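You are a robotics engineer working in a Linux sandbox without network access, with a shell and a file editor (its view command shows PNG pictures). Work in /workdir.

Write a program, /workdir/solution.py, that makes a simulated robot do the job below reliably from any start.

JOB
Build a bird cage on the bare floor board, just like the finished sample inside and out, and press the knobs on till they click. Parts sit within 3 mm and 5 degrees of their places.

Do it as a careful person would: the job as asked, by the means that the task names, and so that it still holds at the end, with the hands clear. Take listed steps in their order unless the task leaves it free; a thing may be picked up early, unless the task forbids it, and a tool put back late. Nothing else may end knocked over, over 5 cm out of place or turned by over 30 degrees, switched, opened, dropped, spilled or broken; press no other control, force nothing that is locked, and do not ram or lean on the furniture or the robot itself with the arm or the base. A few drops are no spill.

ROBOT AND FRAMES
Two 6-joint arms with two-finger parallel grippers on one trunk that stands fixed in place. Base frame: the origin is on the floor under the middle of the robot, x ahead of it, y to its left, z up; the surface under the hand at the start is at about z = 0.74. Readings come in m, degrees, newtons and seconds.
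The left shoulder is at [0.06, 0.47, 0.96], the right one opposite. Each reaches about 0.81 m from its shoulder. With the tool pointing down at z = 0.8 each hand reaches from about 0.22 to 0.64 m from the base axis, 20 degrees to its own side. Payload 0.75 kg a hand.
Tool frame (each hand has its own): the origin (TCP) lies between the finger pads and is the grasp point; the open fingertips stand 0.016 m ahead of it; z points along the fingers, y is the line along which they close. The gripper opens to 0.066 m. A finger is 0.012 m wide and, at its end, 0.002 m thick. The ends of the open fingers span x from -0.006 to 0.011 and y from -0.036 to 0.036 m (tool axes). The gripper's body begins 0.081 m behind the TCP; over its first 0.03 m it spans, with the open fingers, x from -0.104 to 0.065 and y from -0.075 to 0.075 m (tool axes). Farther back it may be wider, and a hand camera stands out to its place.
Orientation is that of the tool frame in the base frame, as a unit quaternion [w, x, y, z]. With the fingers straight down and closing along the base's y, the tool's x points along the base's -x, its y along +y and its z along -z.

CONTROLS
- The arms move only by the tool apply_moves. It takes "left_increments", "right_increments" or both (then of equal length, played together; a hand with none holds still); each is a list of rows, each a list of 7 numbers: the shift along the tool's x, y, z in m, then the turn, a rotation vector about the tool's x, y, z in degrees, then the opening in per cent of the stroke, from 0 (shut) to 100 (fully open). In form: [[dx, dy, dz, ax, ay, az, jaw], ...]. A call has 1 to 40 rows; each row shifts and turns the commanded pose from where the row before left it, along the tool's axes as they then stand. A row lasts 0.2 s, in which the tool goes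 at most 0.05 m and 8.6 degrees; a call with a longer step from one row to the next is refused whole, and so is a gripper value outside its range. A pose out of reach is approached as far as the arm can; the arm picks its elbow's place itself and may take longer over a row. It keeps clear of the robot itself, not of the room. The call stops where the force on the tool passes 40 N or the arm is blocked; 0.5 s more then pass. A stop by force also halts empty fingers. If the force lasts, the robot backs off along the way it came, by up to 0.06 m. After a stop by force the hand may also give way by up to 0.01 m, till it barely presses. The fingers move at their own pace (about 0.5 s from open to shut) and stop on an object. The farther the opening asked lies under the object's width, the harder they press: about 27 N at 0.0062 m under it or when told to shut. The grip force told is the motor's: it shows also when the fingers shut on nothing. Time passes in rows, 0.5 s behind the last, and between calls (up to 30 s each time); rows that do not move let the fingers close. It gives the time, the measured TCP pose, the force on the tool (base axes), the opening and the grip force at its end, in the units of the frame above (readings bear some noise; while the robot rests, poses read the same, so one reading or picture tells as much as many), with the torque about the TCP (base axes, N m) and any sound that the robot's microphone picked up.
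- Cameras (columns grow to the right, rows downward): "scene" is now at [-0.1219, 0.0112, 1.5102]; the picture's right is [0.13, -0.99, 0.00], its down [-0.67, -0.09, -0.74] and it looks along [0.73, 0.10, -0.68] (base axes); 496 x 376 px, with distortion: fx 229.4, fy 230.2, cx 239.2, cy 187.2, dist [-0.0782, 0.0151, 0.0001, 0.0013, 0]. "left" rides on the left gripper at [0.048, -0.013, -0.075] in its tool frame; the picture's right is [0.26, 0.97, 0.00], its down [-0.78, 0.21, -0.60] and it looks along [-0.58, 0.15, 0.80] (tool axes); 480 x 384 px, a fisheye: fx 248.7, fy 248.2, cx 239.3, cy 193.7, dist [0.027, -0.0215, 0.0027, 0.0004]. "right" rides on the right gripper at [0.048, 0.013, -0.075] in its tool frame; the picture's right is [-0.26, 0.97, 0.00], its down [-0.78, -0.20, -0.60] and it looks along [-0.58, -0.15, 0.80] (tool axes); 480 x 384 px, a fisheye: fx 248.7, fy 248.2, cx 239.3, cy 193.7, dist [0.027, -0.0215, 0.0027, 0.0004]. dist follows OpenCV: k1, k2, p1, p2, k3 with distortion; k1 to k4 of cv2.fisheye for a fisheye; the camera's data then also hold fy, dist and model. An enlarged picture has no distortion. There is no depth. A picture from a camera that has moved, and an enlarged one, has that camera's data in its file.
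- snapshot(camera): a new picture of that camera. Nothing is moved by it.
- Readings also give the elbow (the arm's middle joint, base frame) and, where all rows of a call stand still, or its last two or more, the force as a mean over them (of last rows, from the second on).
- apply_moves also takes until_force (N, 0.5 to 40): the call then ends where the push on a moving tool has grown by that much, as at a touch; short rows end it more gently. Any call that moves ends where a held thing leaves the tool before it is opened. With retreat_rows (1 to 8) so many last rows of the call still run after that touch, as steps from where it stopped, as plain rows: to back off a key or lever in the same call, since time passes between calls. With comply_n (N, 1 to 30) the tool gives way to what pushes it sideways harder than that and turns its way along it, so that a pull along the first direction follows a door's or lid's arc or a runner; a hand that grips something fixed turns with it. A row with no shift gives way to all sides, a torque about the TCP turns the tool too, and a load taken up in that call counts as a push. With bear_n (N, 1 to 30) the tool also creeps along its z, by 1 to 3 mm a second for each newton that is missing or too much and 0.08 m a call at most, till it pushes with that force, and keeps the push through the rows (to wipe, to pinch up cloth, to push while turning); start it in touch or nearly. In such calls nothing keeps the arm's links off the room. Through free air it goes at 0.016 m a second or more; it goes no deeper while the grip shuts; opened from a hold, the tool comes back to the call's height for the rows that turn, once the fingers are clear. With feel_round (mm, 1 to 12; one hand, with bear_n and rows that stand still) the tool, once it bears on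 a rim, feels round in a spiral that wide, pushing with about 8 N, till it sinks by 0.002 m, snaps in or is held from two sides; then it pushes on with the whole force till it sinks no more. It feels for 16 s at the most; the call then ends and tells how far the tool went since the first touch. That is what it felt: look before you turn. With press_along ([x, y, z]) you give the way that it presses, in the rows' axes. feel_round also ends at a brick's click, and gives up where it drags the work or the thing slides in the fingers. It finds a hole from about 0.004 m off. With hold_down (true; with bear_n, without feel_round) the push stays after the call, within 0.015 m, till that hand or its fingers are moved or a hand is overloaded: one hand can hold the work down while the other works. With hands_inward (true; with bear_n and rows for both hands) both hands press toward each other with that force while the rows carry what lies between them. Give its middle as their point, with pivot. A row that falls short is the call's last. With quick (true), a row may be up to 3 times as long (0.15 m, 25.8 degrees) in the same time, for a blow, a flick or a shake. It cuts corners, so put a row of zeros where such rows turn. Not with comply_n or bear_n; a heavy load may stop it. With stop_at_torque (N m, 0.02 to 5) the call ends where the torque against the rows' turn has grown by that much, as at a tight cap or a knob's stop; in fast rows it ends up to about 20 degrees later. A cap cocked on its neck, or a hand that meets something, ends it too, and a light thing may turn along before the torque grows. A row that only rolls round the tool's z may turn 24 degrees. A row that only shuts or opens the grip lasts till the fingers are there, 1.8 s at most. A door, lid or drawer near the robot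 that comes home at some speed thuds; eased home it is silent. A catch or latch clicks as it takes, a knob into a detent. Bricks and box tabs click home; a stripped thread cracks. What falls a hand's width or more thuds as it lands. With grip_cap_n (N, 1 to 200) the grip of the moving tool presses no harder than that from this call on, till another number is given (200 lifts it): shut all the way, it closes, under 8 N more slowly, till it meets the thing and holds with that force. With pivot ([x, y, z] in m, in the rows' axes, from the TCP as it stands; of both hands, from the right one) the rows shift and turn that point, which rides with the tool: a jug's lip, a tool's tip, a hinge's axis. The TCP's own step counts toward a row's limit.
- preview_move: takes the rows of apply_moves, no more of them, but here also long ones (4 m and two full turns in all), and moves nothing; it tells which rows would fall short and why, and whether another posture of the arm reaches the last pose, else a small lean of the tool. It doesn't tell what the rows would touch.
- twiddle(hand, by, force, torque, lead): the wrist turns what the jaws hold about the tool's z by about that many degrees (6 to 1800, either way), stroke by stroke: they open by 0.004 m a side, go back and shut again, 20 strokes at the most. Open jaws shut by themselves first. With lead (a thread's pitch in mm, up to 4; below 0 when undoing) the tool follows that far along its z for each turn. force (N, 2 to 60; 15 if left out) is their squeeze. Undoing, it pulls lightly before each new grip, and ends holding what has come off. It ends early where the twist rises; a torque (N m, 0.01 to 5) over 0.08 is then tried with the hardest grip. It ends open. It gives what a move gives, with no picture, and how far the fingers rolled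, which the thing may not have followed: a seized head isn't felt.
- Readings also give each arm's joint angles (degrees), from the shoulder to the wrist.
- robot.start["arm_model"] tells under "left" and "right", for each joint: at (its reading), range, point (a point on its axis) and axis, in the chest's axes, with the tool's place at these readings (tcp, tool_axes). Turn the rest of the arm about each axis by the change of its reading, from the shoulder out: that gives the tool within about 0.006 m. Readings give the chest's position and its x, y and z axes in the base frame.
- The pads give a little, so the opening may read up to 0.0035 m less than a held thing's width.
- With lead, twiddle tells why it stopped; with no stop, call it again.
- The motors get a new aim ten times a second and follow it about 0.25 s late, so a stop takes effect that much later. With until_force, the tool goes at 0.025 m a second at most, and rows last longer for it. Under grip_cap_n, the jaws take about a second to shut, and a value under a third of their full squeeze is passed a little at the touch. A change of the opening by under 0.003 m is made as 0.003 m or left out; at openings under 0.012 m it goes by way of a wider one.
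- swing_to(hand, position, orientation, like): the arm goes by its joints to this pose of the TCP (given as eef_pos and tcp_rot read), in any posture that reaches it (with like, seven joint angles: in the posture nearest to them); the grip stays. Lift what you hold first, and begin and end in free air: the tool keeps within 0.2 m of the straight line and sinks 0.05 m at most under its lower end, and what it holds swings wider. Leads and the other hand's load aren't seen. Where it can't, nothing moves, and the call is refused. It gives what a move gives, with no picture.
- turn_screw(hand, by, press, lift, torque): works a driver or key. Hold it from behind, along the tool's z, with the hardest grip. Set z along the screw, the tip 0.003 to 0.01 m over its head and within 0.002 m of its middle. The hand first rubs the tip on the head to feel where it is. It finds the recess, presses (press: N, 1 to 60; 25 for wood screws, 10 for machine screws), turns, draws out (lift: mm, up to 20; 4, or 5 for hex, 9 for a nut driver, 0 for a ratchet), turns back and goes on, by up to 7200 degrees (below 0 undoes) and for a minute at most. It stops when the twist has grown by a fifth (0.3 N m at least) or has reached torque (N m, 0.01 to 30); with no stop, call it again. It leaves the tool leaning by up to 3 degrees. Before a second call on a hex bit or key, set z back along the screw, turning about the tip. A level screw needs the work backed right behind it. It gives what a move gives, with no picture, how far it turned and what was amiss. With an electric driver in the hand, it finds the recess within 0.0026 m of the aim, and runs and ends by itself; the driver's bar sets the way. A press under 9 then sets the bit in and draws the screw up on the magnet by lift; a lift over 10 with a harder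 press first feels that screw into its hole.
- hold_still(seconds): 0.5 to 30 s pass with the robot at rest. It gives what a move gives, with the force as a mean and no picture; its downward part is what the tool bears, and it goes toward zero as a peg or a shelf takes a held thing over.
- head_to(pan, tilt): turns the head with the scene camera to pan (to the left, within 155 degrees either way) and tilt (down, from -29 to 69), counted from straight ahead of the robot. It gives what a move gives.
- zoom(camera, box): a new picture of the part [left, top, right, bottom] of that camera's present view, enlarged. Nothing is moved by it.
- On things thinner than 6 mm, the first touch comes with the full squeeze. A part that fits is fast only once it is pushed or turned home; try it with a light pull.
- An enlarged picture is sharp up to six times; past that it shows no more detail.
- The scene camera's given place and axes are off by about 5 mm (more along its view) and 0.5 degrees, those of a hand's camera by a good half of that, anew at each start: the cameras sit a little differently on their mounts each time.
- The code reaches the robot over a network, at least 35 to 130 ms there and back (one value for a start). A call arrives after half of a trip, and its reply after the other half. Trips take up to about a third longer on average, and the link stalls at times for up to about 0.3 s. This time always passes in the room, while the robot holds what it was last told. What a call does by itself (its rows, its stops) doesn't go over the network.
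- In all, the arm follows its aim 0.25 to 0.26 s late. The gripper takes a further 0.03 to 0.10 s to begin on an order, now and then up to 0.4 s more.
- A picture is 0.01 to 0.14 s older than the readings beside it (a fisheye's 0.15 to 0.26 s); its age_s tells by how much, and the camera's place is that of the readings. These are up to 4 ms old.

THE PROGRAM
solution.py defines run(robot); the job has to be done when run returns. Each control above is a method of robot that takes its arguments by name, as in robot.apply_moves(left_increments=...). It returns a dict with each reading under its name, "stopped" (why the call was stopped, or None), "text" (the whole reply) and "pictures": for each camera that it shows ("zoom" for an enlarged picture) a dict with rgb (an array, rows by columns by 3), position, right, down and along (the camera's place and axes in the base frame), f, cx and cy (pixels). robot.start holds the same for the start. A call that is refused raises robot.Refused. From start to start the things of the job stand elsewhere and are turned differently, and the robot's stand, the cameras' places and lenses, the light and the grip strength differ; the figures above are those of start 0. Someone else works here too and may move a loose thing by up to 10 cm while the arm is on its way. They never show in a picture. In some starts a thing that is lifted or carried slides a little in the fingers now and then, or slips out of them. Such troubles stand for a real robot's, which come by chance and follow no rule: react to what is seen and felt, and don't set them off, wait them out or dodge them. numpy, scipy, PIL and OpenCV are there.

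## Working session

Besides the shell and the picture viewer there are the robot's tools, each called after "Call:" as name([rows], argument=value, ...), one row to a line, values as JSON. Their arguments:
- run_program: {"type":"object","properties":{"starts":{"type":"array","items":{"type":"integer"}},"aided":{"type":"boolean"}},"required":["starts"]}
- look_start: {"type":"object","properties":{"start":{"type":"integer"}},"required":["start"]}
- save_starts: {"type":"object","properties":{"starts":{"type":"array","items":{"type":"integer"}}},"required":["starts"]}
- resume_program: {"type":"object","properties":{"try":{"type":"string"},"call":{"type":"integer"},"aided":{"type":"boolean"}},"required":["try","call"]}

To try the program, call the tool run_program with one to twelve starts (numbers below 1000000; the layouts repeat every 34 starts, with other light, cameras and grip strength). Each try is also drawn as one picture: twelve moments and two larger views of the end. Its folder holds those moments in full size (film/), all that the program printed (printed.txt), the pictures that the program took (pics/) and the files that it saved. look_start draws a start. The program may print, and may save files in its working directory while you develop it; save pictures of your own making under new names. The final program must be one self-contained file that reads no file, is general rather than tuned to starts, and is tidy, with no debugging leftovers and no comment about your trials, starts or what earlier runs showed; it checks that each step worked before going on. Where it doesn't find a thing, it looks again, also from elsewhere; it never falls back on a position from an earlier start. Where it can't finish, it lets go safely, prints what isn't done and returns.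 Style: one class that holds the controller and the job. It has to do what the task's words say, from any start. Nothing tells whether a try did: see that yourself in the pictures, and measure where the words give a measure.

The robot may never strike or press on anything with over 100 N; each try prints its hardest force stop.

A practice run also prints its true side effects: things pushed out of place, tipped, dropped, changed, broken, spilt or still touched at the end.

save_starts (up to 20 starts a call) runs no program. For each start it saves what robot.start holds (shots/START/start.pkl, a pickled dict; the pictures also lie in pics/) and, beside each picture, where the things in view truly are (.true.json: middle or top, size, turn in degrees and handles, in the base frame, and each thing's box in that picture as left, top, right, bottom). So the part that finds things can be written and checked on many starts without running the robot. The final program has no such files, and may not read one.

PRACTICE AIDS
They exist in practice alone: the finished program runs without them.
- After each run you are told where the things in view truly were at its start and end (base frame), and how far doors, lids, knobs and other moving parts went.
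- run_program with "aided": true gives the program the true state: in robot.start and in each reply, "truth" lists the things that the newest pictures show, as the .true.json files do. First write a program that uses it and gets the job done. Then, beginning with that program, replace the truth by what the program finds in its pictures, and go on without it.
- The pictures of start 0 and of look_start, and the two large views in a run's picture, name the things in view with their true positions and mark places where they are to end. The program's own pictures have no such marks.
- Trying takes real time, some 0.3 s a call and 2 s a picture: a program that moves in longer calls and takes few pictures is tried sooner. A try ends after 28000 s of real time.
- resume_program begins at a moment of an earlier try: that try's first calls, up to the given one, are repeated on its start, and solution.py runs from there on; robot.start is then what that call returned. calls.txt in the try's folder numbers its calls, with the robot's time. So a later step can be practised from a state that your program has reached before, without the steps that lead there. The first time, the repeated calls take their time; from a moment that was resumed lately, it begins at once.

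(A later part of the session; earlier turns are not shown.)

View /workdir/v/m.png

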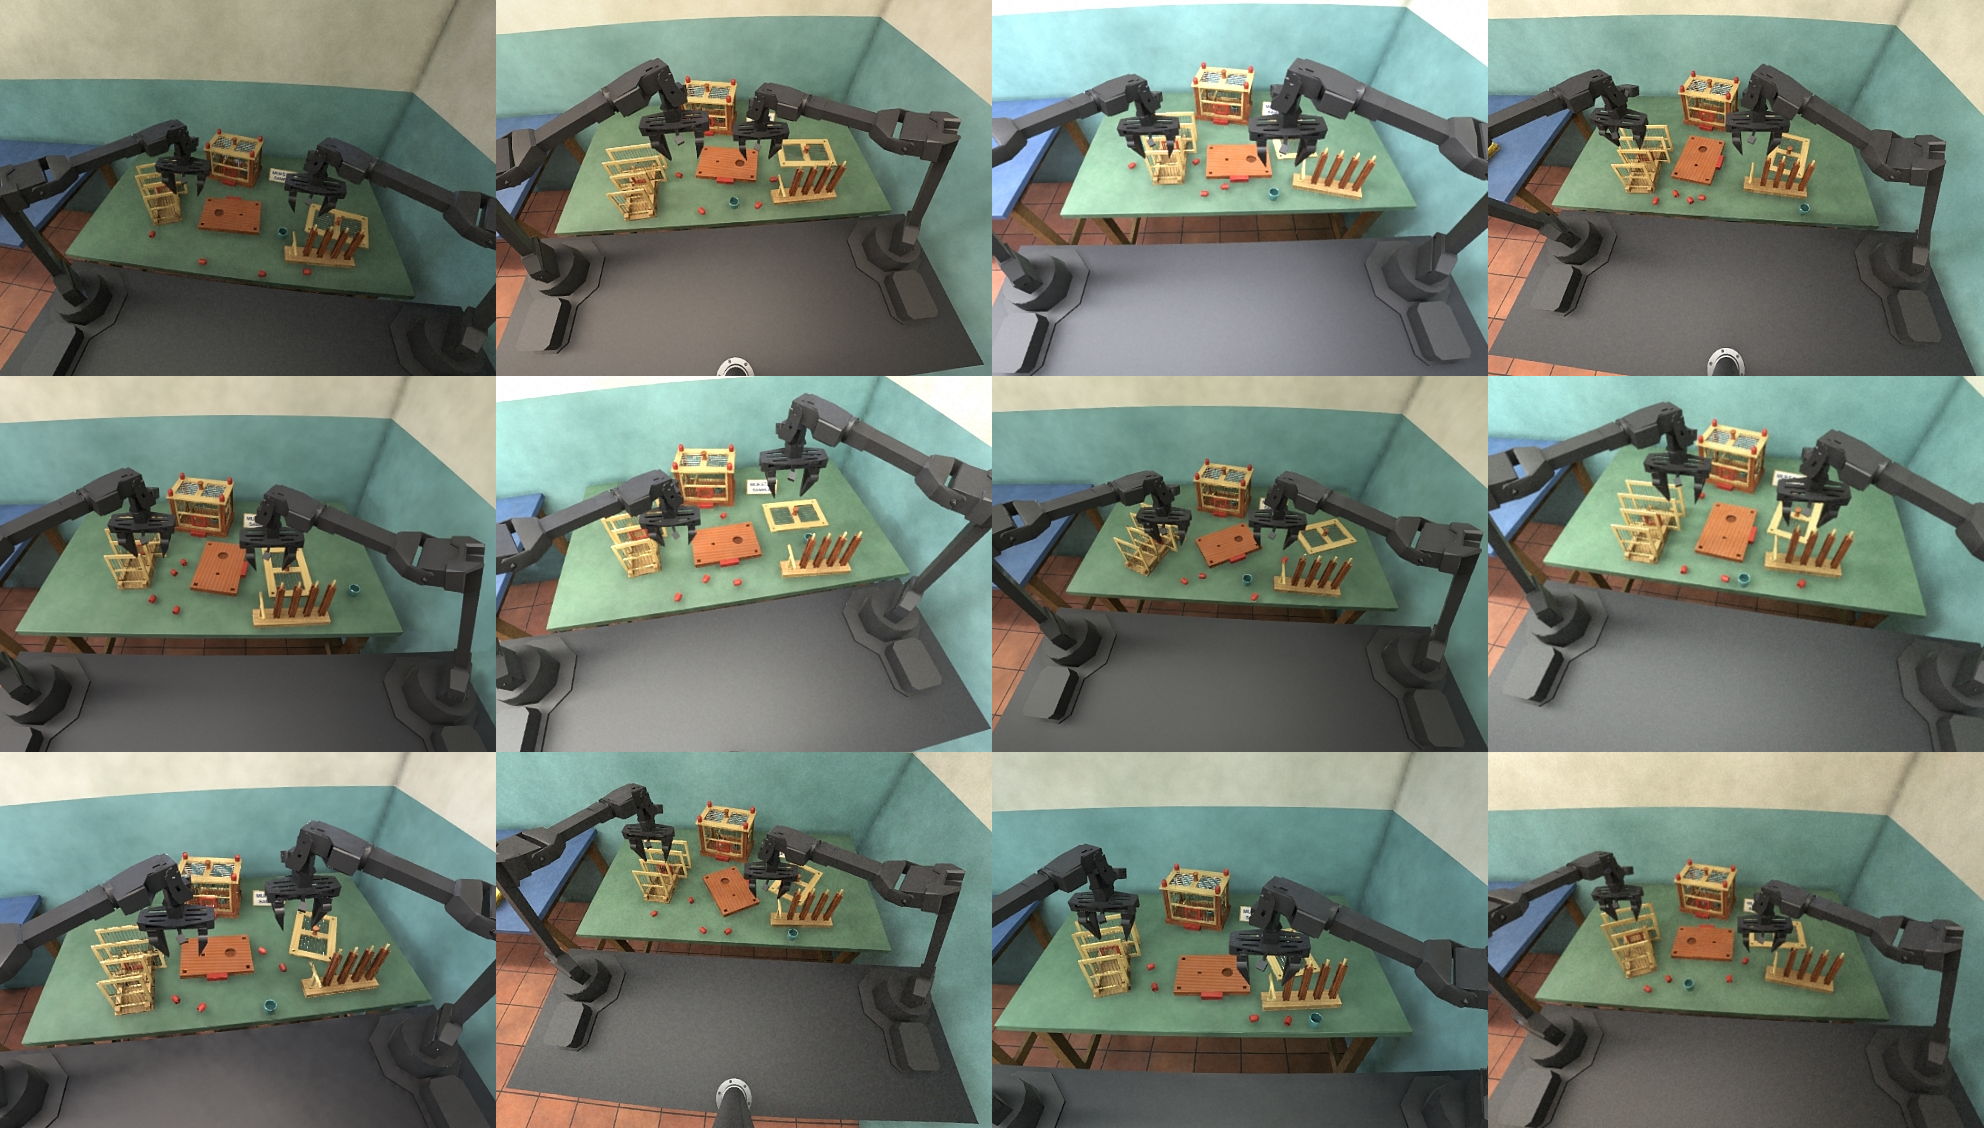

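```bash
cd /workdir; sed -n 121,400p tab.txt | cut -c1-150
```

```text
== 12 16 [0.2742, 0.0895, 1.0841] [0.3146, -0.1598, 1.0751] [-11.0, 51.0] [-0.1301 -0.015   1.4981]
    cage floor board   0.546 0.034 0.750 y-5 t0 
    cage post          0.399 -0.266 0.840 y-82 t0 | 0.406 -0.315 0.840 y-82 t0 | 0.412 -0.365 0.840 y-82 t0 | 0.419 -0.415 0.840 y-82 t0 
    short cage wall    0.491 0.313 0.822 y-81 t0 | 0.560 0.324 0.822 y-81 t0 
    cage door wall     0.629 0.335 0.822 y-81 t0 
    long cage wall     0.698 0.345 0.822 y-81 t0 
    bird perch         0.392 -0.216 0.788 y-82 t0 
    seed cup           0.316 -0.415 0.756 y-137 t0 
    cage roof          0.660 -0.299 0.760 y2 t0 
    corner knob        0.403 0.207 0.750 y173 t90 | 0.464 0.188 0.750 y-81 t90 | 0.351 0.184 0.750 y-93 t90 | 0.381 -0.061 0.750 y-4 t90 
== 13 16 [0.2731, 0.0946, 1.0571] [0.3248, -0.1377, 1.0199] [-3.8, 50.5] [-0.1284 -0.0052  1.4986]
    cage floor board   0.476 0.060 0.750 y-92 t0 
    cage post          0.415 -0.184 0.840 y-88 t0 | 0.416 -0.234 0.840 y-88 t0 | 0.418 -0.284 0.840 y-88 t0 | 0.419 -0.334 0.840 y-88 t0 
    short cage wall    0.400 0.427 0.822 y-123 t0 | 0.459 0.388 0.822 y-123 t0 
    cage door wall     0.517 0.350 0.822 y-123 t0 
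    long cage wall     0.575 0.311 0.822 y-123 t0 
    bird perch         0.413 -0.135 0.788 y-88 t0 
    seed cup           0.317 -0.244 0.756 y-161 t0 
    cage roof          0.637 -0.332 0.760 y20 t0 
    corner knob        0.631 0.100 0.750 y-143 t90 | 0.340 0.011 0.750 y-44 t90 | 0.331 0.123 0.750 y-167 t90 | 0.335 -0.328 0.750 y6 t90 
== 14 16 [0.3227, 0.143, 1.0088] [0.3223, -0.1435, 1.0353] [2.5, 42.0] [-0.1208  0.0037  1.511 ]
    cage floor board   0.467 0.064 0.750 y-88 t0 
    cage post          0.357 -0.253 0.840 y-80 t0 | 0.365 -0.302 0.840 y-80 t0 | 0.374 -0.351 0.840 y-80 t0 | 0.383 -0.401 0.840 y-80 t0 
    short cage wall    0.326 0.391 0.822 y-91 t0 | 0.396 0.390 0.822 y-91 t0 
    cage door wall     0.466 0.390 0.822 y-91 t0 
    long cage wall     0.536 0.389 0.822 y-91 t0 
    bird perch         0.348 -0.204 0.788 y-80 t0 
    seed cup           0.610 0.018 0.756 y-24 t0 
    cage roof          0.570 -0.235 0.760 y-99 t0 
    corner knob        0.384 0.229 0.750 y134 t90 | 0.272 0.309 0.750 y-53 t90 | 0.285 0.159 0.750 y-165 t90 | 0.327 0.025 0.750 y-170 t90 
== 15 16 [0.3163, 0.1579, 1.0688] [0.3329, -0.1159, 1.0088] [3.2, 49.6] [-0.1274  0.0044  1.5   ]
    cage floor board   0.551 0.019 0.750 y-167 t0 
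    cage post          0.360 -0.216 0.840 y-77 t0 | 0.372 -0.265 0.840 y-77 t0 | 0.383 -0.314 0.840 y-77 t0 | 0.395 -0.362 0.840 y-77 t0 
    short cage wall    0.399 0.386 0.822 y-91 t0 | 0.469 0.384 0.822 y-91 t0 
    cage door wall     0.539 0.383 0.822 y-91 t0 
    long cage wall     0.608 0.381 0.822 y-91 t0 
    bird perch         0.349 -0.168 0.788 y-77 t0 
    seed cup           0.345 -0.030 0.756 y-41 t0 
    cage roof          0.622 -0.307 0.760 y-128 t0 
    corner knob        0.375 0.039 0.750 y170 t90 | 0.565 0.203 0.750 y-171 t90 | 0.507 0.188 0.750 y-71 t90 | 0.443 0.176 0.750 y179 t90 
== 16 16 [0.3207, 0.1476, 1.0303] [0.276, -0.0838, 1.0855] [-7.8, 43.2] [-0.1225 -0.0115  1.5093]
    cage floor board   0.496 0.026 0.750 y55 t0 
    cage post          0.337 -0.280 0.840 y-89 t0 | 0.337 -0.330 0.840 y-89 t0 | 0.338 -0.380 0.840 y-89 t0 | 0.339 -0.430 0.840 y-89 t0 
    short cage wall    0.445 0.342 0.822 y-98 t0 | 0.514 0.332 0.822 y-98 t0 
    cage door wall     0.583 0.322 0.822 y-98 t0 
    long cage wall     0.652 0.312 0.822 y-98 t0 
    bird perch         0.336 -0.230 0.788 y-89 t0 
    seed cup           0.424 -0.250 0.756 y101 t0 
    cage roof          0.598 -0.333 0.760 y-62 t0 
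    corner knob        0.349 0.216 0.750 y114 t90 | 0.288 0.144 0.750 y88 t90 | 0.302 -0.141 0.750 y64 t90 | 0.285 0.075 0.750 y-127 t90 
== 17 16 [0.3538, 0.2219, 1.0738] [0.3383, -0.0978, 0.994] [4.7, 59.0] [-0.1376  0.0057  1.4876]
    cage floor board   0.537 0.082 0.750 y176 t0 
    cage post          0.400 -0.205 0.840 y-90 t0 | 0.400 -0.255 0.840 y-90 t0 | 0.400 -0.305 0.840 y-90 t0 | 0.400 -0.355 0.840 y-90 t0 
    short cage wall    0.428 0.450 0.822 y-120 t0 | 0.488 0.415 0.822 y-120 t0 
    cage door wall     0.549 0.381 0.822 y-120 t0 
    long cage wall     0.610 0.346 0.822 y-120 t0 
    bird perch         0.400 -0.155 0.788 y-90 t0 
    seed cup           0.355 0.019 0.756 y-82 t0 
    cage roof          0.662 -0.323 0.760 y85 t0 
    corner knob        0.336 0.363 0.750 y-28 t90 | 0.377 -0.069 0.750 y-154 t90 | 0.574 -0.055 0.750 y87 t90 | 0.329 -0.269 0.750 y-65 t90 
== 18 16 [0.4143, 0.279, 1.0049] [0.3409, -0.0881, 0.9965] [-3.6, 48.1] [-0.1261 -0.0052  1.5021]
    cage floor board   0.546 0.041 0.750 y-138 t0 
    cage post          0.398 -0.239 0.840 y-94 t0 | 0.395 -0.289 0.840 y-94 t0 | 0.392 -0.339 0.840 y-94 t0 | 0.389 -0.389 0.840 y-94 t0 
    short cage wall    0.361 0.378 0.822 y-94 t0 | 0.431 0.373 0.822 y-94 t0 
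    cage door wall     0.501 0.369 0.822 y-94 t0 
    long cage wall     0.571 0.364 0.822 y-94 t0 
    bird perch         0.401 -0.189 0.788 y-94 t0 
    seed cup           0.318 -0.277 0.756 y-75 t0 
    cage roof          0.631 -0.315 0.760 y-178 t0 
    corner knob        0.491 0.234 0.750 y-178 t90 | 0.357 -0.008 0.750 y135 t90 | 0.337 0.188 0.750 y80 t90 | 0.432 0.258 0.750 y87 t90 
== 19 16 [0.2808, 0.0656, 1.0482] [0.3715, -0.1887, 1.0234] [-10.2, 62.2] [-0.1423 -0.0117  1.4839]
    cage floor board   0.498 -0.045 0.750 y177 t0 
    cage post          0.316 -0.247 0.840 y-80 t0 | 0.324 -0.296 0.840 y-80 t0 | 0.333 -0.346 0.840 y-80 t0 | 0.341 -0.395 0.840 y-80 t0 
    short cage wall    0.356 0.262 0.822 y-83 t0 | 0.425 0.271 0.822 y-83 t0 
    cage door wall     0.495 0.281 0.822 y-83 t0 
    long cage wall     0.564 0.290 0.822 y-83 t0 
    bird perch         0.307 -0.198 0.788 y-80 t0 
    seed cup           0.314 -0.055 0.756 y138 t0 
    cage roof          0.586 -0.395 0.760 y-11 t0 
    corner knob        0.381 0.101 0.750 y-159 t90 | 0.491 -0.201 0.750 y-127 t90 | 0.320 0.125 0.750 y80 t90 | 0.328 0.063 0.750 y-73 t90 
== 20 16 [0.3287, 0.1296, 1.0202] [0.318, -0.1541, 1.0555] [-2.3, 51.7] [-0.1295 -0.0031  1.4972]
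    cage floor board   0.485 -0.044 0.750 y-3 t0 
    cage post          0.390 -0.247 0.840 y-97 t0 | 0.384 -0.297 0.840 y-97 t0 | 0.378 -0.347 0.840 y-97 t0 | 0.372 -0.396 0.840 y-97 t0 
    short cage wall    0.449 0.355 0.822 y-102 t0 | 0.518 0.340 0.822 y-102 t0 
    cage door wall     0.586 0.325 0.822 y-102 t0 
    long cage wall     0.654 0.310 0.822 y-102 t0 
    bird perch         0.396 -0.198 0.788 y-97 t0 
    seed cup           0.445 0.151 0.756 y100 t0 
    cage roof          0.576 -0.423 0.760 y3 t0 
    corner knob        0.373 0.347 0.750 y104 t90 | 0.516 0.109 0.750 y168 t90 | 0.517 0.194 0.750 y-8 t90 | 0.323 -0.015 0.750 y-164 t90 
== 21 16 [0.3448, 0.0748, 1.0292] [0.3454, -0.2338, 1.0792] [-5.6, 59.1] [-0.1378 -0.0069  1.4876]
    cage floor board   0.495 0.043 0.750 y162 t0 
    cage post          0.329 -0.293 0.840 y-74 t0 | 0.343 -0.341 0.840 y-74 t0 | 0.356 -0.389 0.840 y-74 t0 | 0.370 -0.437 0.840 y-74 t0 
    short cage wall    0.378 0.328 0.822 y-90 t0 | 0.448 0.328 0.822 y-90 t0 
    cage door wall     0.518 0.328 0.822 y-90 t0 
    long cage wall     0.588 0.328 0.822 y-90 t0 
    bird perch         0.315 -0.245 0.788 y-74 t0 
    seed cup           0.442 -0.145 0.756 y-105 t0 
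    cage roof          0.580 -0.386 0.760 y-129 t0 
    corner knob        0.301 0.005 0.750 y134 t90 | 0.291 0.104 0.750 y-175 t90 | 0.288 -0.044 0.750 y30 t90 | 0.520 -0.136 0.750 y107 t90 
== 22 16 [0.2709, 0.1005, 1.0842] [0.3112, -0.1672, 1.0777] [-1.5, 48.4] [-0.1262 -0.0022  1.5015]
    cage floor board   0.576 0.052 0.750 y-175 t0 
    cage post          0.435 -0.207 0.840 y-95 t0 | 0.431 -0.257 0.840 y-95 t0 | 0.426 -0.307 0.840 y-95 t0 | 0.422 -0.357 0.840 y-95 t0 
    short cage wall    0.431 0.355 0.822 y-96 t0 | 0.500 0.347 0.822 y-96 t0 
    cage door wall     0.570 0.340 0.822 y-96 t0 
    long cage wall     0.640 0.332 0.822 y-96 t0 
    bird perch         0.439 -0.158 0.788 y-95 t0 
    seed cup           0.378 -0.033 0.756 y-117 t0 
    cage roof          0.655 -0.171 0.760 y2 t0 
    corner knob        0.471 0.210 0.750 y47 t90 | 0.380 0.146 0.750 y31 t90 | 0.591 0.186 0.750 y-151 t90 | 0.355 -0.191 0.750 y85 t90 
== 23 16 [0.3234, 0.1421, 0.9904] [0.3443, -0.0711, 1.007] [2.7, 49.4] [-0.1273  0.0038  1.5001]
    cage floor board   0.555 0.064 0.750 y87 t0 
    cage post          0.383 -0.224 0.840 y-83 t0 | 0.389 -0.274 0.840 y-83 t0 | 0.396 -0.324 0.840 y-83 t0 | 0.402 -0.373 0.840 y-83 t0 
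    short cage wall    0.423 0.388 0.822 y-86 t0 | 0.493 0.393 0.822 y-86 t0 
    cage door wall     0.562 0.398 0.822 y-86 t0 
    long cage wall     0.632 0.403 0.822 y-86 t0 
    bird perch         0.376 -0.175 0.788 y-83 t0 
    seed cup           0.409 0.028 0.756 y42 t0 
    cage roof          0.605 -0.247 0.760 y-25 t0 
    corner knob        0.381 0.212 0.750 y-174 t90 | 0.384 0.147 0.750 y-134 t90 | 0.320 0.184 0.750 y89 t90 | 0.361 0.091 0.750 y87 t90 
== 24 16 [0.3379, 0.1002, 0.9989] [0.261, -0.1236, 1.0907] [5.1, 50.1] [-0.1282  0.007   1.4992]
    cage floor board   0.501 -0.005 0.750 y179 t0 
    cage post          0.345 -0.202 0.840 y-90 t0 | 0.345 -0.252 0.840 y-90 t0 | 0.345 -0.302 0.840 y-90 t0 | 0.345 -0.352 0.840 y-90 t0 
    short cage wall    0.417 0.343 0.822 y-77 t0 | 0.485 0.359 0.822 y-77 t0 
    cage door wall     0.554 0.375 0.822 y-77 t0 
    long cage wall     0.622 0.390 0.822 y-77 t0 
    bird perch         0.345 -0.152 0.788 y-90 t0 
    seed cup           0.329 0.053 0.756 y-162 t0 
    cage roof          0.594 -0.416 0.760 y-78 t0 
    corner knob        0.460 0.150 0.750 y121 t90 | 0.582 0.204 0.750 y-133 t90 | 0.348 0.188 0.750 y119 t90 | 0.519 -0.150 0.750 y61 t90 
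== 25 16 [0.2599, 0.1266, 1.0815] [0.3394, -0.0938, 0.9963] [14.9, 48.7] [-0.1292  0.0206  1.5012]
    cage floor board   0.630 0.111 0.750 y-94 t0 
    cage post          0.470 -0.112 0.840 y-90 t0 | 0.469 -0.162 0.840 y-90 t0 | 0.469 -0.212 0.840 y-90 t0 | 0.469 -0.262 0.840 y-90 t0 
    short cage wall    0.486 0.366 0.822 y-63 t0 | 0.548 0.398 0.822 y-63 t0 
    cage door wall     0.610 0.430 0.822 y-63 t0 
    long cage wall     0.672 0.462 0.822 y-63 t0 
    bird perch         0.470 -0.062 0.788 y-90 t0 
    seed cup           0.419 0.042 0.756 y80 t0 
    cage roof          0.685 -0.259 0.760 y95 t0 
    corner knob        0.460 0.181 0.750 y-170 t90 | 0.478 0.126 0.750 y159 t90 | 0.366 0.298 0.750 y-26 t90 | 0.385 -0.165 0.750 y24 t90 
== 26 16 [0.3147, 0.1614, 1.0635] [0.3234, -0.1402, 1.0278] [0.5, 48.1] [-1.2590e-01  6.0000e-04  1.5021e+00]
    cage floor board   0.559 0.026 0.750 y-90 t0 
    cage post          0.405 -0.198 0.840 y-88 t0 | 0.406 -0.248 0.840 y-88 t0 | 0.408 -0.298 0.840 y-88 t0 | 0.410 -0.348 0.840 y-88 t0 
    short cage wall    0.444 0.370 0.822 y-98 t0 | 0.513 0.360 0.822 y-98 t0 
    cage door wall     0.583 0.350 0.822 y-98 t0 
    long cage wall     0.652 0.340 0.822 y-98 t0 
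    bird perch         0.403 -0.148 0.788 y-88 t0 
    seed cup           0.337 -0.006 0.756 y-138 t0 
    cage roof          0.620 -0.315 0.760 y58 t0 
    corner knob        0.496 0.199 0.750 y-175 t90 | 0.694 0.173 0.750 y38 t90 | 0.427 0.092 0.750 y92 t90 | 0.377 0.091 0.750 y-32 t90 
== 27 16 [0.3399, 0.0933, 0.9909] [0.3172, -0.1554, 1.0554] [0.1, 51.2] [-1.2890e-01  2.0000e-04  1.4978e+00]
    cage floor board   0.530 0.007 0.750 y-175 t0 
    cage post          0.368 -0.277 0.840 y-95 t0 | 0.364 -0.327 0.840 y-95 t0 | 0.360 -0.377 0.840 y-95 t0 | 0.356 -0.426 0.840 y-95 t0 
    short cage wall    0.408 0.335 0.822 y-91 t0 | 0.478 0.334 0.822 y-91 t0 
    cage door wall     0.548 0.334 0.822 y-91 t0 
    long cage wall     0.618 0.333 0.822 y-91 t0 
    bird perch         0.372 -0.227 0.788 y-95 t0 
    seed cup           0.347 -0.105 0.756 y47 t0 
    cage roof          0.608 -0.320 0.760 y-86 t0 
    corner knob        0.282 0.311 0.750 y176 t90 | 0.535 0.199 0.750 y-26 t90 | 0.389 0.175 0.750 y-90 t90 | 0.279 -0.296 0.750 y-19 t90 
== 28 16 [0.3712, 0.191, 1.003] [0.2789, -0.0726, 1.061] [5.2, 45.8] [-0.1242  0.0074  1.5054]
    cage floor board   0.583 0.078 0.750 y-66 t0 
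    cage post          0.482 -0.241 0.840 y-95 t0 | 0.477 -0.291 0.840 y-95 t0 | 0.473 -0.341 0.840 y-95 t0 | 0.469 -0.390 0.840 y-95 t0 
    short cage wall    0.438 0.383 0.822 y-87 t0 | 0.508 0.386 0.822 y-87 t0 
    cage door wall     0.578 0.390 0.822 y-87 t0 
    long cage wall     0.648 0.393 0.822 y-87 t0 
    bird perch         0.486 -0.191 0.788 y-95 t0 
    seed cup           0.423 -0.117 0.756 y-10 t0 
    cage roof          0.701 -0.296 0.760 y63 t0 
    corner knob        0.416 0.169 0.750 y119 t90 | 0.385 0.355 0.750 y-113 t90 | 0.499 -0.106 0.750 y168 t90 | 0.394 0.264 0.750 y-156 t90 
== 29 16 [0.2696, 0.1035, 1.0771] [0.3649, -0.2021, 1.0381] [-6.4, 49.3] [-0.1275 -0.0089  1.5004]
    cage floor board   0.579 0.041 0.750 y90 t0 
    cage post          0.435 -0.259 0.840 y-89 t0 | 0.436 -0.309 0.840 y-89 t0 | 0.437 -0.359 0.840 y-89 t0 | 0.438 -0.409 0.840 y-89 t0 
    short cage wall    0.494 0.269 0.822 y-84 t0 | 0.564 0.277 0.822 y-84 t0 
    cage door wall     0.633 0.285 0.822 y-84 t0 
    long cage wall     0.703 0.293 0.822 y-84 t0 
    bird perch         0.434 -0.209 0.788 y-89 t0 
    seed cup           0.532 -0.129 0.756 y-106 t0 
    cage roof          0.705 -0.318 0.760 y-78 t0 
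    corner knob        0.437 0.165 0.750 y-169 t90 | 0.396 0.280 0.750 y-129 t90 | 0.403 -0.019 0.750 y168 t90 | 0.362 -0.393 0.750 y4 t90 
== 30 16 [0.3405, 0.0923, 1.0051] [0.3081, -0.1727, 1.0789] [2.5, 41.6] [-0.1206  0.0038  1.5115]
    cage floor board   0.534 -0.011 0.750 y162 t0 
    cage post          0.416 -0.244 0.840 y-88 t0 | 0.418 -0.294 0.840 y-88 t0 | 0.419 -0.344 0.840 y-88 t0 | 0.421 -0.394 0.840 y-88 t0 
    short cage wall    0.428 0.227 0.822 y-69 t0 | 0.493 0.252 0.822 y-69 t0 
    cage door wall     0.559 0.276 0.822 y-69 t0 
    long cage wall     0.624 0.301 0.822 y-69 t0 
    bird perch         0.415 -0.194 0.788 y-88 t0 
    seed cup           0.319 -0.202 0.756 y59 t0 
    cage roof          0.652 -0.403 0.760 y79 t0 
    corner knob        0.334 0.075 0.750 y125 t90 | 0.348 0.146 0.750 y146 t90 | 0.353 -0.369 0.750 y79 t90 | 0.346 -0.074 0.750 y-142 t90 
== 31 16 [0.3718, 0.2433, 0.9916] [0.2766, -0.0814, 1.0481] [5.9, 54.2] [-0.1324  0.0078  1.4938]
    cage floor board   0.468 0.105 0.750 y-76 t0 
    cage post          0.366 -0.176 0.840 y-84 t0 | 0.371 -0.226 0.840 y-84 t0 | 0.377 -0.276 0.840 y-84 t0 | 0.382 -0.325 0.840 y-84 t0 
    short cage wall    0.366 0.417 0.822 y-87 t0 | 0.435 0.420 0.822 y-87 t0 
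    cage door wall     0.505 0.424 0.822 y-87 t0 
    long cage wall     0.575 0.428 0.822 y-87 t0 
    bird perch         0.360 -0.127 0.788 y-84 t0 
    seed cup           0.289 0.358 0.756 y90 t0 
    cage roof          0.600 -0.202 0.760 y92 t0 
    corner knob        0.391 0.299 0.750 y34 t90 | 0.274 -0.091 0.750 y96 t90 | 0.263 -0.189 0.750 y-173 t90 | 0.284 -0.322 0.750 y-21 t90 
== 32 16 [0.3393, 0.0942, 0.9966] [0.3201, -0.1482, 1.0277] [-4.2, 49.5] [-0.1274 -0.0059  1.5001]
    cage floor board   0.490 -0.024 0.750 y-91 t0 
    cage post          0.389 -0.276 0.840 y-96 t0 | 0.384 -0.326 0.840 y-96 t0 | 0.378 -0.376 0.840 y-96 t0 | 0.373 -0.425 0.840 y-96 t0 
    short cage wall    0.400 0.318 0.822 y-76 t0 | 0.468 0.335 0.822 y-76 t0 
    cage door wall     0.536 0.352 0.822 y-76 t0 
    long cage wall     0.603 0.369 0.822 y-76 t0 
    bird perch         0.394 -0.226 0.788 y-96 t0 
    seed cup           0.340 -0.104 0.756 y-83 t0 
    cage roof          0.597 -0.460 0.760 y84 t0 
    corner knob        0.350 -0.005 0.750 y116 t90 | 0.478 0.140 0.750 y22 t90 | 0.383 0.155 0.750 y-64 t90 | 0.634 0.155 0.750 y3 t90 
== 33 16 [0.4501, 0.2864, 0.9884] [0.2757, -0.087, 1.0815] [-3.4, 58.5] [-0.1369 -0.0042  1.4884]
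    cage floor board   0.464 0.059 0.750 y-101 t0 
    cage post          0.303 -0.214 0.840 y-96 t0 | 0.298 -0.264 0.840 y-96 t0 | 0.293 -0.313 0.840 y-96 t0 | 0.288 -0.363 0.840 y-96 t0 
    short cage wall    0.393 0.333 0.822 y-85 t0 | 0.463 0.339 0.822 y-85 t0 
    cage door wall     0.533 0.346 0.822 y-85 t0 
    long cage wall     0.602 0.353 0.822 y-85 t0 
    bird perch         0.308 -0.164 0.788 y-96 t0 
    seed cup           0.416 -0.139 0.756 y110 t0 
    cage roof          0.548 -0.337 0.760 y-8 t0 
    corner knob        0.284 0.295 0.750 y111 t90 | 0.324 0.372 0.750 y85 t90 | 0.267 0.180 0.750 y158 t90 | 0.291 0.050 0.750 y156 t90 
```

```bash
cd /workdir; cat > solution.py <<'E'
import numpy as np, pickle
from scipy.spatial.transform import Rotation as Rot
def run(robot):
    s=robot.start
    print(s.keys())
    print(s.get('truth'))
    r=robot.swing_to(hand='left',position=[0.25,0.45,1.1],orientation=[0,0,1,0])
    print(r['text']); print(r.keys(), r['pictures'].keys())
    r=robot.swing_to(hand='right',position=[0.25,-0.45,1.1],orientation=[0,0,1,0])
    print(r['text'])
    r=robot.snapshot(camera='scene')
    print(r['text'])
    for box in ([190,115,280,195],[190,180,270,245],[125,150,205,235],[275,195,375,280],[205,125,265,185]):
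        r=robot.zoom(camera='scene',box=box)
        print(r['text'], {k:(v if k!='rgb' else v.shape) for k,v in r['pictures']['zoom'].items()})
E
```

```text
(no output)
```

Call:
run_program(starts=[0], aided=true)

```text
start 0: the program ran to its end; ended at 4 s after 8 calls; force stops 0; side effects: none; picture: runs/004_start0/film.png
truly, at the start (base frame, m): cage floor board middle [0.523, 0.126, 0.75], turned 91.0 degrees; cage post middle [0.352, -0.177, 0.84], turned -89.0 degrees; cage post middle [0.353, -0.227, 0.84], turned -89.0 degrees; cage post middle [0.354, -0.277, 0.84], turned -89.0 degrees; cage post middle [0.355, -0.327, 0.84], turned -89.0 degrees; short cage wall middle [0.458, 0.393, 0.822], turned -68.0 degrees; short cage wall middle [0.523, 0.42, 0.822], turned -68.0 degrees; cage door wall middle [0.587, 0.446, 0.822], turned -68.0 degrees; long cage wall middle [0.652, 0.472, 0.822], turned -68.0 degrees; bird perch middle [0.351, -0.127, 0.788], turned -89.0 degrees; seed cup middle [0.439, -0.093, 0.756], turned -95.0 degrees; cage roof middle [0.523, -0.326, 0.76], turned 77.0 degrees; corner knob middle [0.281, 0.193, 0.75], turned -108.0 degrees; corner knob middle [0.262, -0.024, 0.75], turned -94.0 degrees; corner knob middle [0.373, 0.426, 0.75], turned 6.0 degrees; corner knob middle [0.289, -0.181, 0.75], turned -85.0 degrees
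truly, at the end (base frame, m): cage floor board middle [0.523, 0.126, 0.75], turned 91.0 degrees; cage post middle [0.352, -0.177, 0.84], turned -89.0 degrees; cage post middle [0.353, -0.227, 0.84], turned -89.0 degrees; cage post middle [0.354, -0.277, 0.84], turned -89.0 degrees; cage post middle [0.355, -0.327, 0.84], turned -89.0 degrees; short cage wall middle [0.458, 0.393, 0.822], turned -68.0 degrees; short cage wall middle [0.523, 0.42, 0.822], turned -68.0 degrees; cage door wall middle [0.587, 0.446, 0.822], turned -68.0 degrees; long cage wall middle [0.652, 0.472, 0.822], turned -68.0 degrees; bird perch middle [0.351, -0.127, 0.788], turned -89.0 degrees; seed cup middle [0.439, -0.093, 0.756], turned -95.0 degrees; cage roof middle [0.523, -0.326, 0.76], turned 77.0 degrees; corner knob middle [0.281, 0.193, 0.75], turned -108.0 degrees; corner knob middle [0.262, -0.024, 0.75], turned -94.0 degrees; corner knob middle [0.373, 0.426, 0.75], turned 6.0 degrees; corner knob middle [0.289, -0.181, 0.75], turned -85.0 degrees
right_eef_pos', 'right_tcp_rot', 'right_force', 'right_torque', 'right_gripper_width', 'right_grasp_force', 'right_joint angles', 'right_elbow', 'chest position', 'chest axes', 'head pan, tilt', 'truth', 'pictures']) dict_keys([])
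time_s: 3.1
left_eef_pos: [0.2518, 0.4491, 1.098]
left_tcp_rot: [-0.003, 0.0, 1.0, 0.001]
left_force: [5.5, -1.1, 4.7]
left_torque: [-0.07, -0.23, -0.01]
left_gripper_width: 0.0659
left_grasp_force: 0.0
left_joint angles: [6.3, -30.7, 0.0, 111.2, -0.1, 99.8, 6.2]
left_elbow: [-0.0408, 0.4812, 1.248]
right_eef_pos: [0.2521, -0.4487, 1.0989]
right_tcp_rot: [-0.002, 0.0, 1.0, -0.001]
right_force: [6.1, 1.8, 4.1]
right_torque: [0.05, -0.3, 0.0]
right_gripper_width: 0.0659
right_grasp_force: 0.1
right_joint angles: [6.5, -30.6, 0.0, 111.0, -0.1, 99.9, 6.4]
right_elbow: [-0.041, -0.4808, 1.2481]
chest position: [-0.0002, 0.0, 0.9599]
chest axes: [[1.0, -0.0001, 0.0], [0.0001, 1.0, 0.0], [0.0, 0.0, 1.0]]
head pan, tilt: [7.5, 42.5]
taken
4.65 times; it has an f, cx and cy of its own {'position': array([-0.1219,  0.0112,  1.5102]), 'right': array([ 0.13  , -0.9915,  0.    ]), 'down': array([-0.67  , -0.0878, -0.7372]), 'along': array([ 0.7309,  0.0958, -0.6757]), 'f': 1067.8, 'cx': 268.1, 'cy': 338.9, 'age_s': 0.034, 'rgb': (375, 496, 3)}
5.74 times; it has an f, cx and cy of its own {'position': array([-0.1219,  0.0112,  1.5102]), 'right': array([ 0.13  , -0.9915,  0.    ]), 'down': array([-0.67  , -0.0878, -0.7372]), 'along': array([ 0.7309,  0.0958, -0.6757]), 'f': 1317.5, 'cx': 301.8, 'cy': 41.4, 'age_s': 0.031, 'rgb': (375, 496, 3)}
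4.33 times; it has an f, cx and cy of its own {'position': array([-0.1219,  0.0112,  1.5102]), 'right': array([ 0.13  , -0.9915,  0.    ]), 'down': array([-0.67  , -0.0879, -0.7372]), 'along': array([ 0.7309,  0.0958, -0.6757]), 'f': 992.3, 'cx': 575.2, 'cy': 164.1, 'age_s': 0.025, 'rgb': (375, 496, 3)}
4.25 times; it has an f, cx and cy of its own {'position': array([-0.1219,  0.0112,  1.5102]), 'right': array([ 0.13  , -0.9915,  0.    ]), 'down': array([-0.67  , -0.0879, -0.7372]), 'along': array([ 0.7309,  0.0959, -0.6757]), 'f': 975.9, 'cx': -127.8, 'cy': -33.2, 'age_s': 0.038, 'rgb': (375, 496, 3)}
6.22 times; it has an f, cx and cy of its own {'position': array([-0.1219,  0.0112,  1.5102]), 'right': array([ 0.13  , -0.9915,  0.    ]), 'down': array([-0.67  , -0.0879, -0.7372]), 'along': array([ 0.7309,  0.0959, -0.6757]), 'f': 1427.5, 'cx': 274.7, 'cy': 388.7, 'age_s': 0.018, 'rgb': (375, 496, 3)}
```

```bash
cd /workdir; ls -R runs/004_start0; cat runs/004_start0/calls.txt; head -c 2500 runs/004_start0/printed.txt; cat > mont.py <<'E'
import sys
from PIL import Image
import numpy as np
def mont(files,out,cols=3,scale=1):
    ims=[Image.open(f).convert('RGB') if isinstance(f,str) else Image.fromarray(f) for f in files]
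    w=max(i.width for i in ims);h=max(i.height for i in ims)
    rows=(len(ims)+cols-1)//cols
    M=Image.new('RGB',(w*min(cols,len(ims)),h*rows))
    for k,i in enumerate(ims): M.paste(i,((k%cols)*w,(k//cols)*h))
    if scale!=1: M=M.resize((int(M.width*scale),int(M.height*scale)),Image.LANCZOS)
    M.save(out)
if __name__=='__main__':
    mont(sys.argv[4:],sys.argv[1],int(sys.argv[2]),float(sys.argv[3]))
E
python3 mont.py v/m.png 3 1.3 runs/004_start0/pics/*zoom*.png
```

```text
runs/004_start0:
calls.txt
film
film.png
pics
printed.txt
solution.py

runs/004_start0/film:
00_0s.png
01_0s.png
02_0s.png
03_3s.png
04_3s.png
05_3s.png
06_3s.png
07_3s.png
08_3s.png
09_4s.png
10_4s.png
11_4s.png

runs/004_start0/pics:
000_left.json
000_left.png
000_right.json
000_right.png
000_scene.json
000_scene.png
003_scene.json
003_scene.png
004_zoom.json
004_zoom.png
005_zoom.json
005_zoom.png
006_zoom.json
006_zoom.png
007_zoom.json
007_zoom.png
008_zoom.json
008_zoom.png
1 1.4 s swing_to
2 3.1 s swing_to
3 3.2 s snapshot
4 3.3 s zoom
5 3.4 s zoom
6 3.5 s zoom
7 3.5 s zoom
8 3.6 s zoom
dict_keys(['stopped', 'text', 'time_s', 'left_eef_pos', 'left_tcp_rot', 'left_force', 'left_torque', 'left_gripper_width', 'left_grasp_force', 'left_joint angles', 'left_elbow', 'right_eef_pos', 'right_tcp_rot', 'right_force', 'right_torque', 'right_gripper_width', 'right_grasp_force', 'right_joint angles', 'right_elbow', 'chest position', 'chest axes', 'head pan, tilt', 'truth', 'pictures', 'arm_model'])
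[{'name': 'cage floor board', 'centre': [0.523, 0.126, 0.75], 'size': [0.25, 0.188, 0.02], 'yaw': 91.0, 'tilt': 0, 'foot_top_z': [0.74, 0.76]}, {'name': 'cage post', 'centre': [0.352, -0.177, 0.84], 'size': [0.02, 0.02, 0.187], 'yaw': -89.0, 'tilt': 0, 'foot_top_z': [0.747, 0.934]}, {'name': 'cage post', 'centre': [0.353, -0.227, 0.84], 'size': [0.02, 0.02, 0.187], 'yaw': -89.0, 'tilt': 0, 'foot_top_z': [0.747, 0.934]}, {'name': 'cage post', 'centre': [0.354, -0.277, 0.84], 'size': [0.02, 0.02, 0.187], 'yaw': -89.0, 'tilt': 0, 'foot_top_z': [0.747, 0.934]}, {'name': 'cage post', 'centre': [0.355, -0.327, 0.84], 'size': [0.02, 0.02, 0.187], 'yaw': -89.0, 'tilt': 0, 'foot_top_z': [0.747, 0.934]}, {'name': 'short cage wall', 'centre': [0.458, 0.393, 0.822], 'size': [0.124, 0.006, 0.149], 'yaw': -68.0, 'tilt': 0, 'foot_top_z': [0.748, 0.897]}, {'name': 'short cage wall', 'centre': [0.523, 0.42, 0.822], 'size': [0.124, 0.006, 0.149], 'yaw': -68.0, 'tilt': 0, 'foot_top_z': [0.748, 0.897]}, {'name': 'cage door wall', 'centre': [0.587, 0.446, 0.822], 'size': [0.204, 0.01, 0.149], 'yaw': -68.0, 'tilt': 0, 'foot_top_z': [0.748, 0.897]}, {'name': 'long cage wall', 'centre': [0.652, 0.472, 0.822], 'size': [0.204, 0.006, 0.149], 'yaw': -68.0, 'tilt': 0, 'foot_top_z': [0.748, 0.897]}, {'name': 'bird perch', 'centre': [0.351, -0.127, 0.788], 'size': [0.02, 0.1, 0.083], 'yaw': -89.0, 'tilt': 0, 'foot_top_z': [0.747, 0.83]}, {'name': 'seed cup', 'centre': [0.439, -0.093, 0.756], 'size': [0.038, 0.038, 0.032], 'yaw': -95.0, 'tilt': 0, 'foot_top_z': [0.74, 0.772]}, {'name': 'cage roof', 'centre': [0.523, -0.326, 0.76], 'size': [0.25, 0.166, 0.041], 'yaw': 77.0, 'tilt': 0, 'foot_top_z': [0.74, 0.781]}, {'name': 'corner knob', 'centre': [0.281, 0.193, 0.75], 'size': [0.021, 0.021, 0.027], 'yaw':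 -108.0, 'tilt': 90, 'foot_top_z': [0.74, 0.761]}, {'name': 'corner knob', 'centre': [0.262, -0.024, 0.75], 'size': [0.021, 0.021, 0.027], 'yaw': -94.0, 'tilt': 90, 'foot_top_z': [0.74, 0.761]}, {'name': 'corner knob', 'centre': [0.373, 0.426, 0.75], 'size': [0.021, 0.021, 0.027], 'yaw
```

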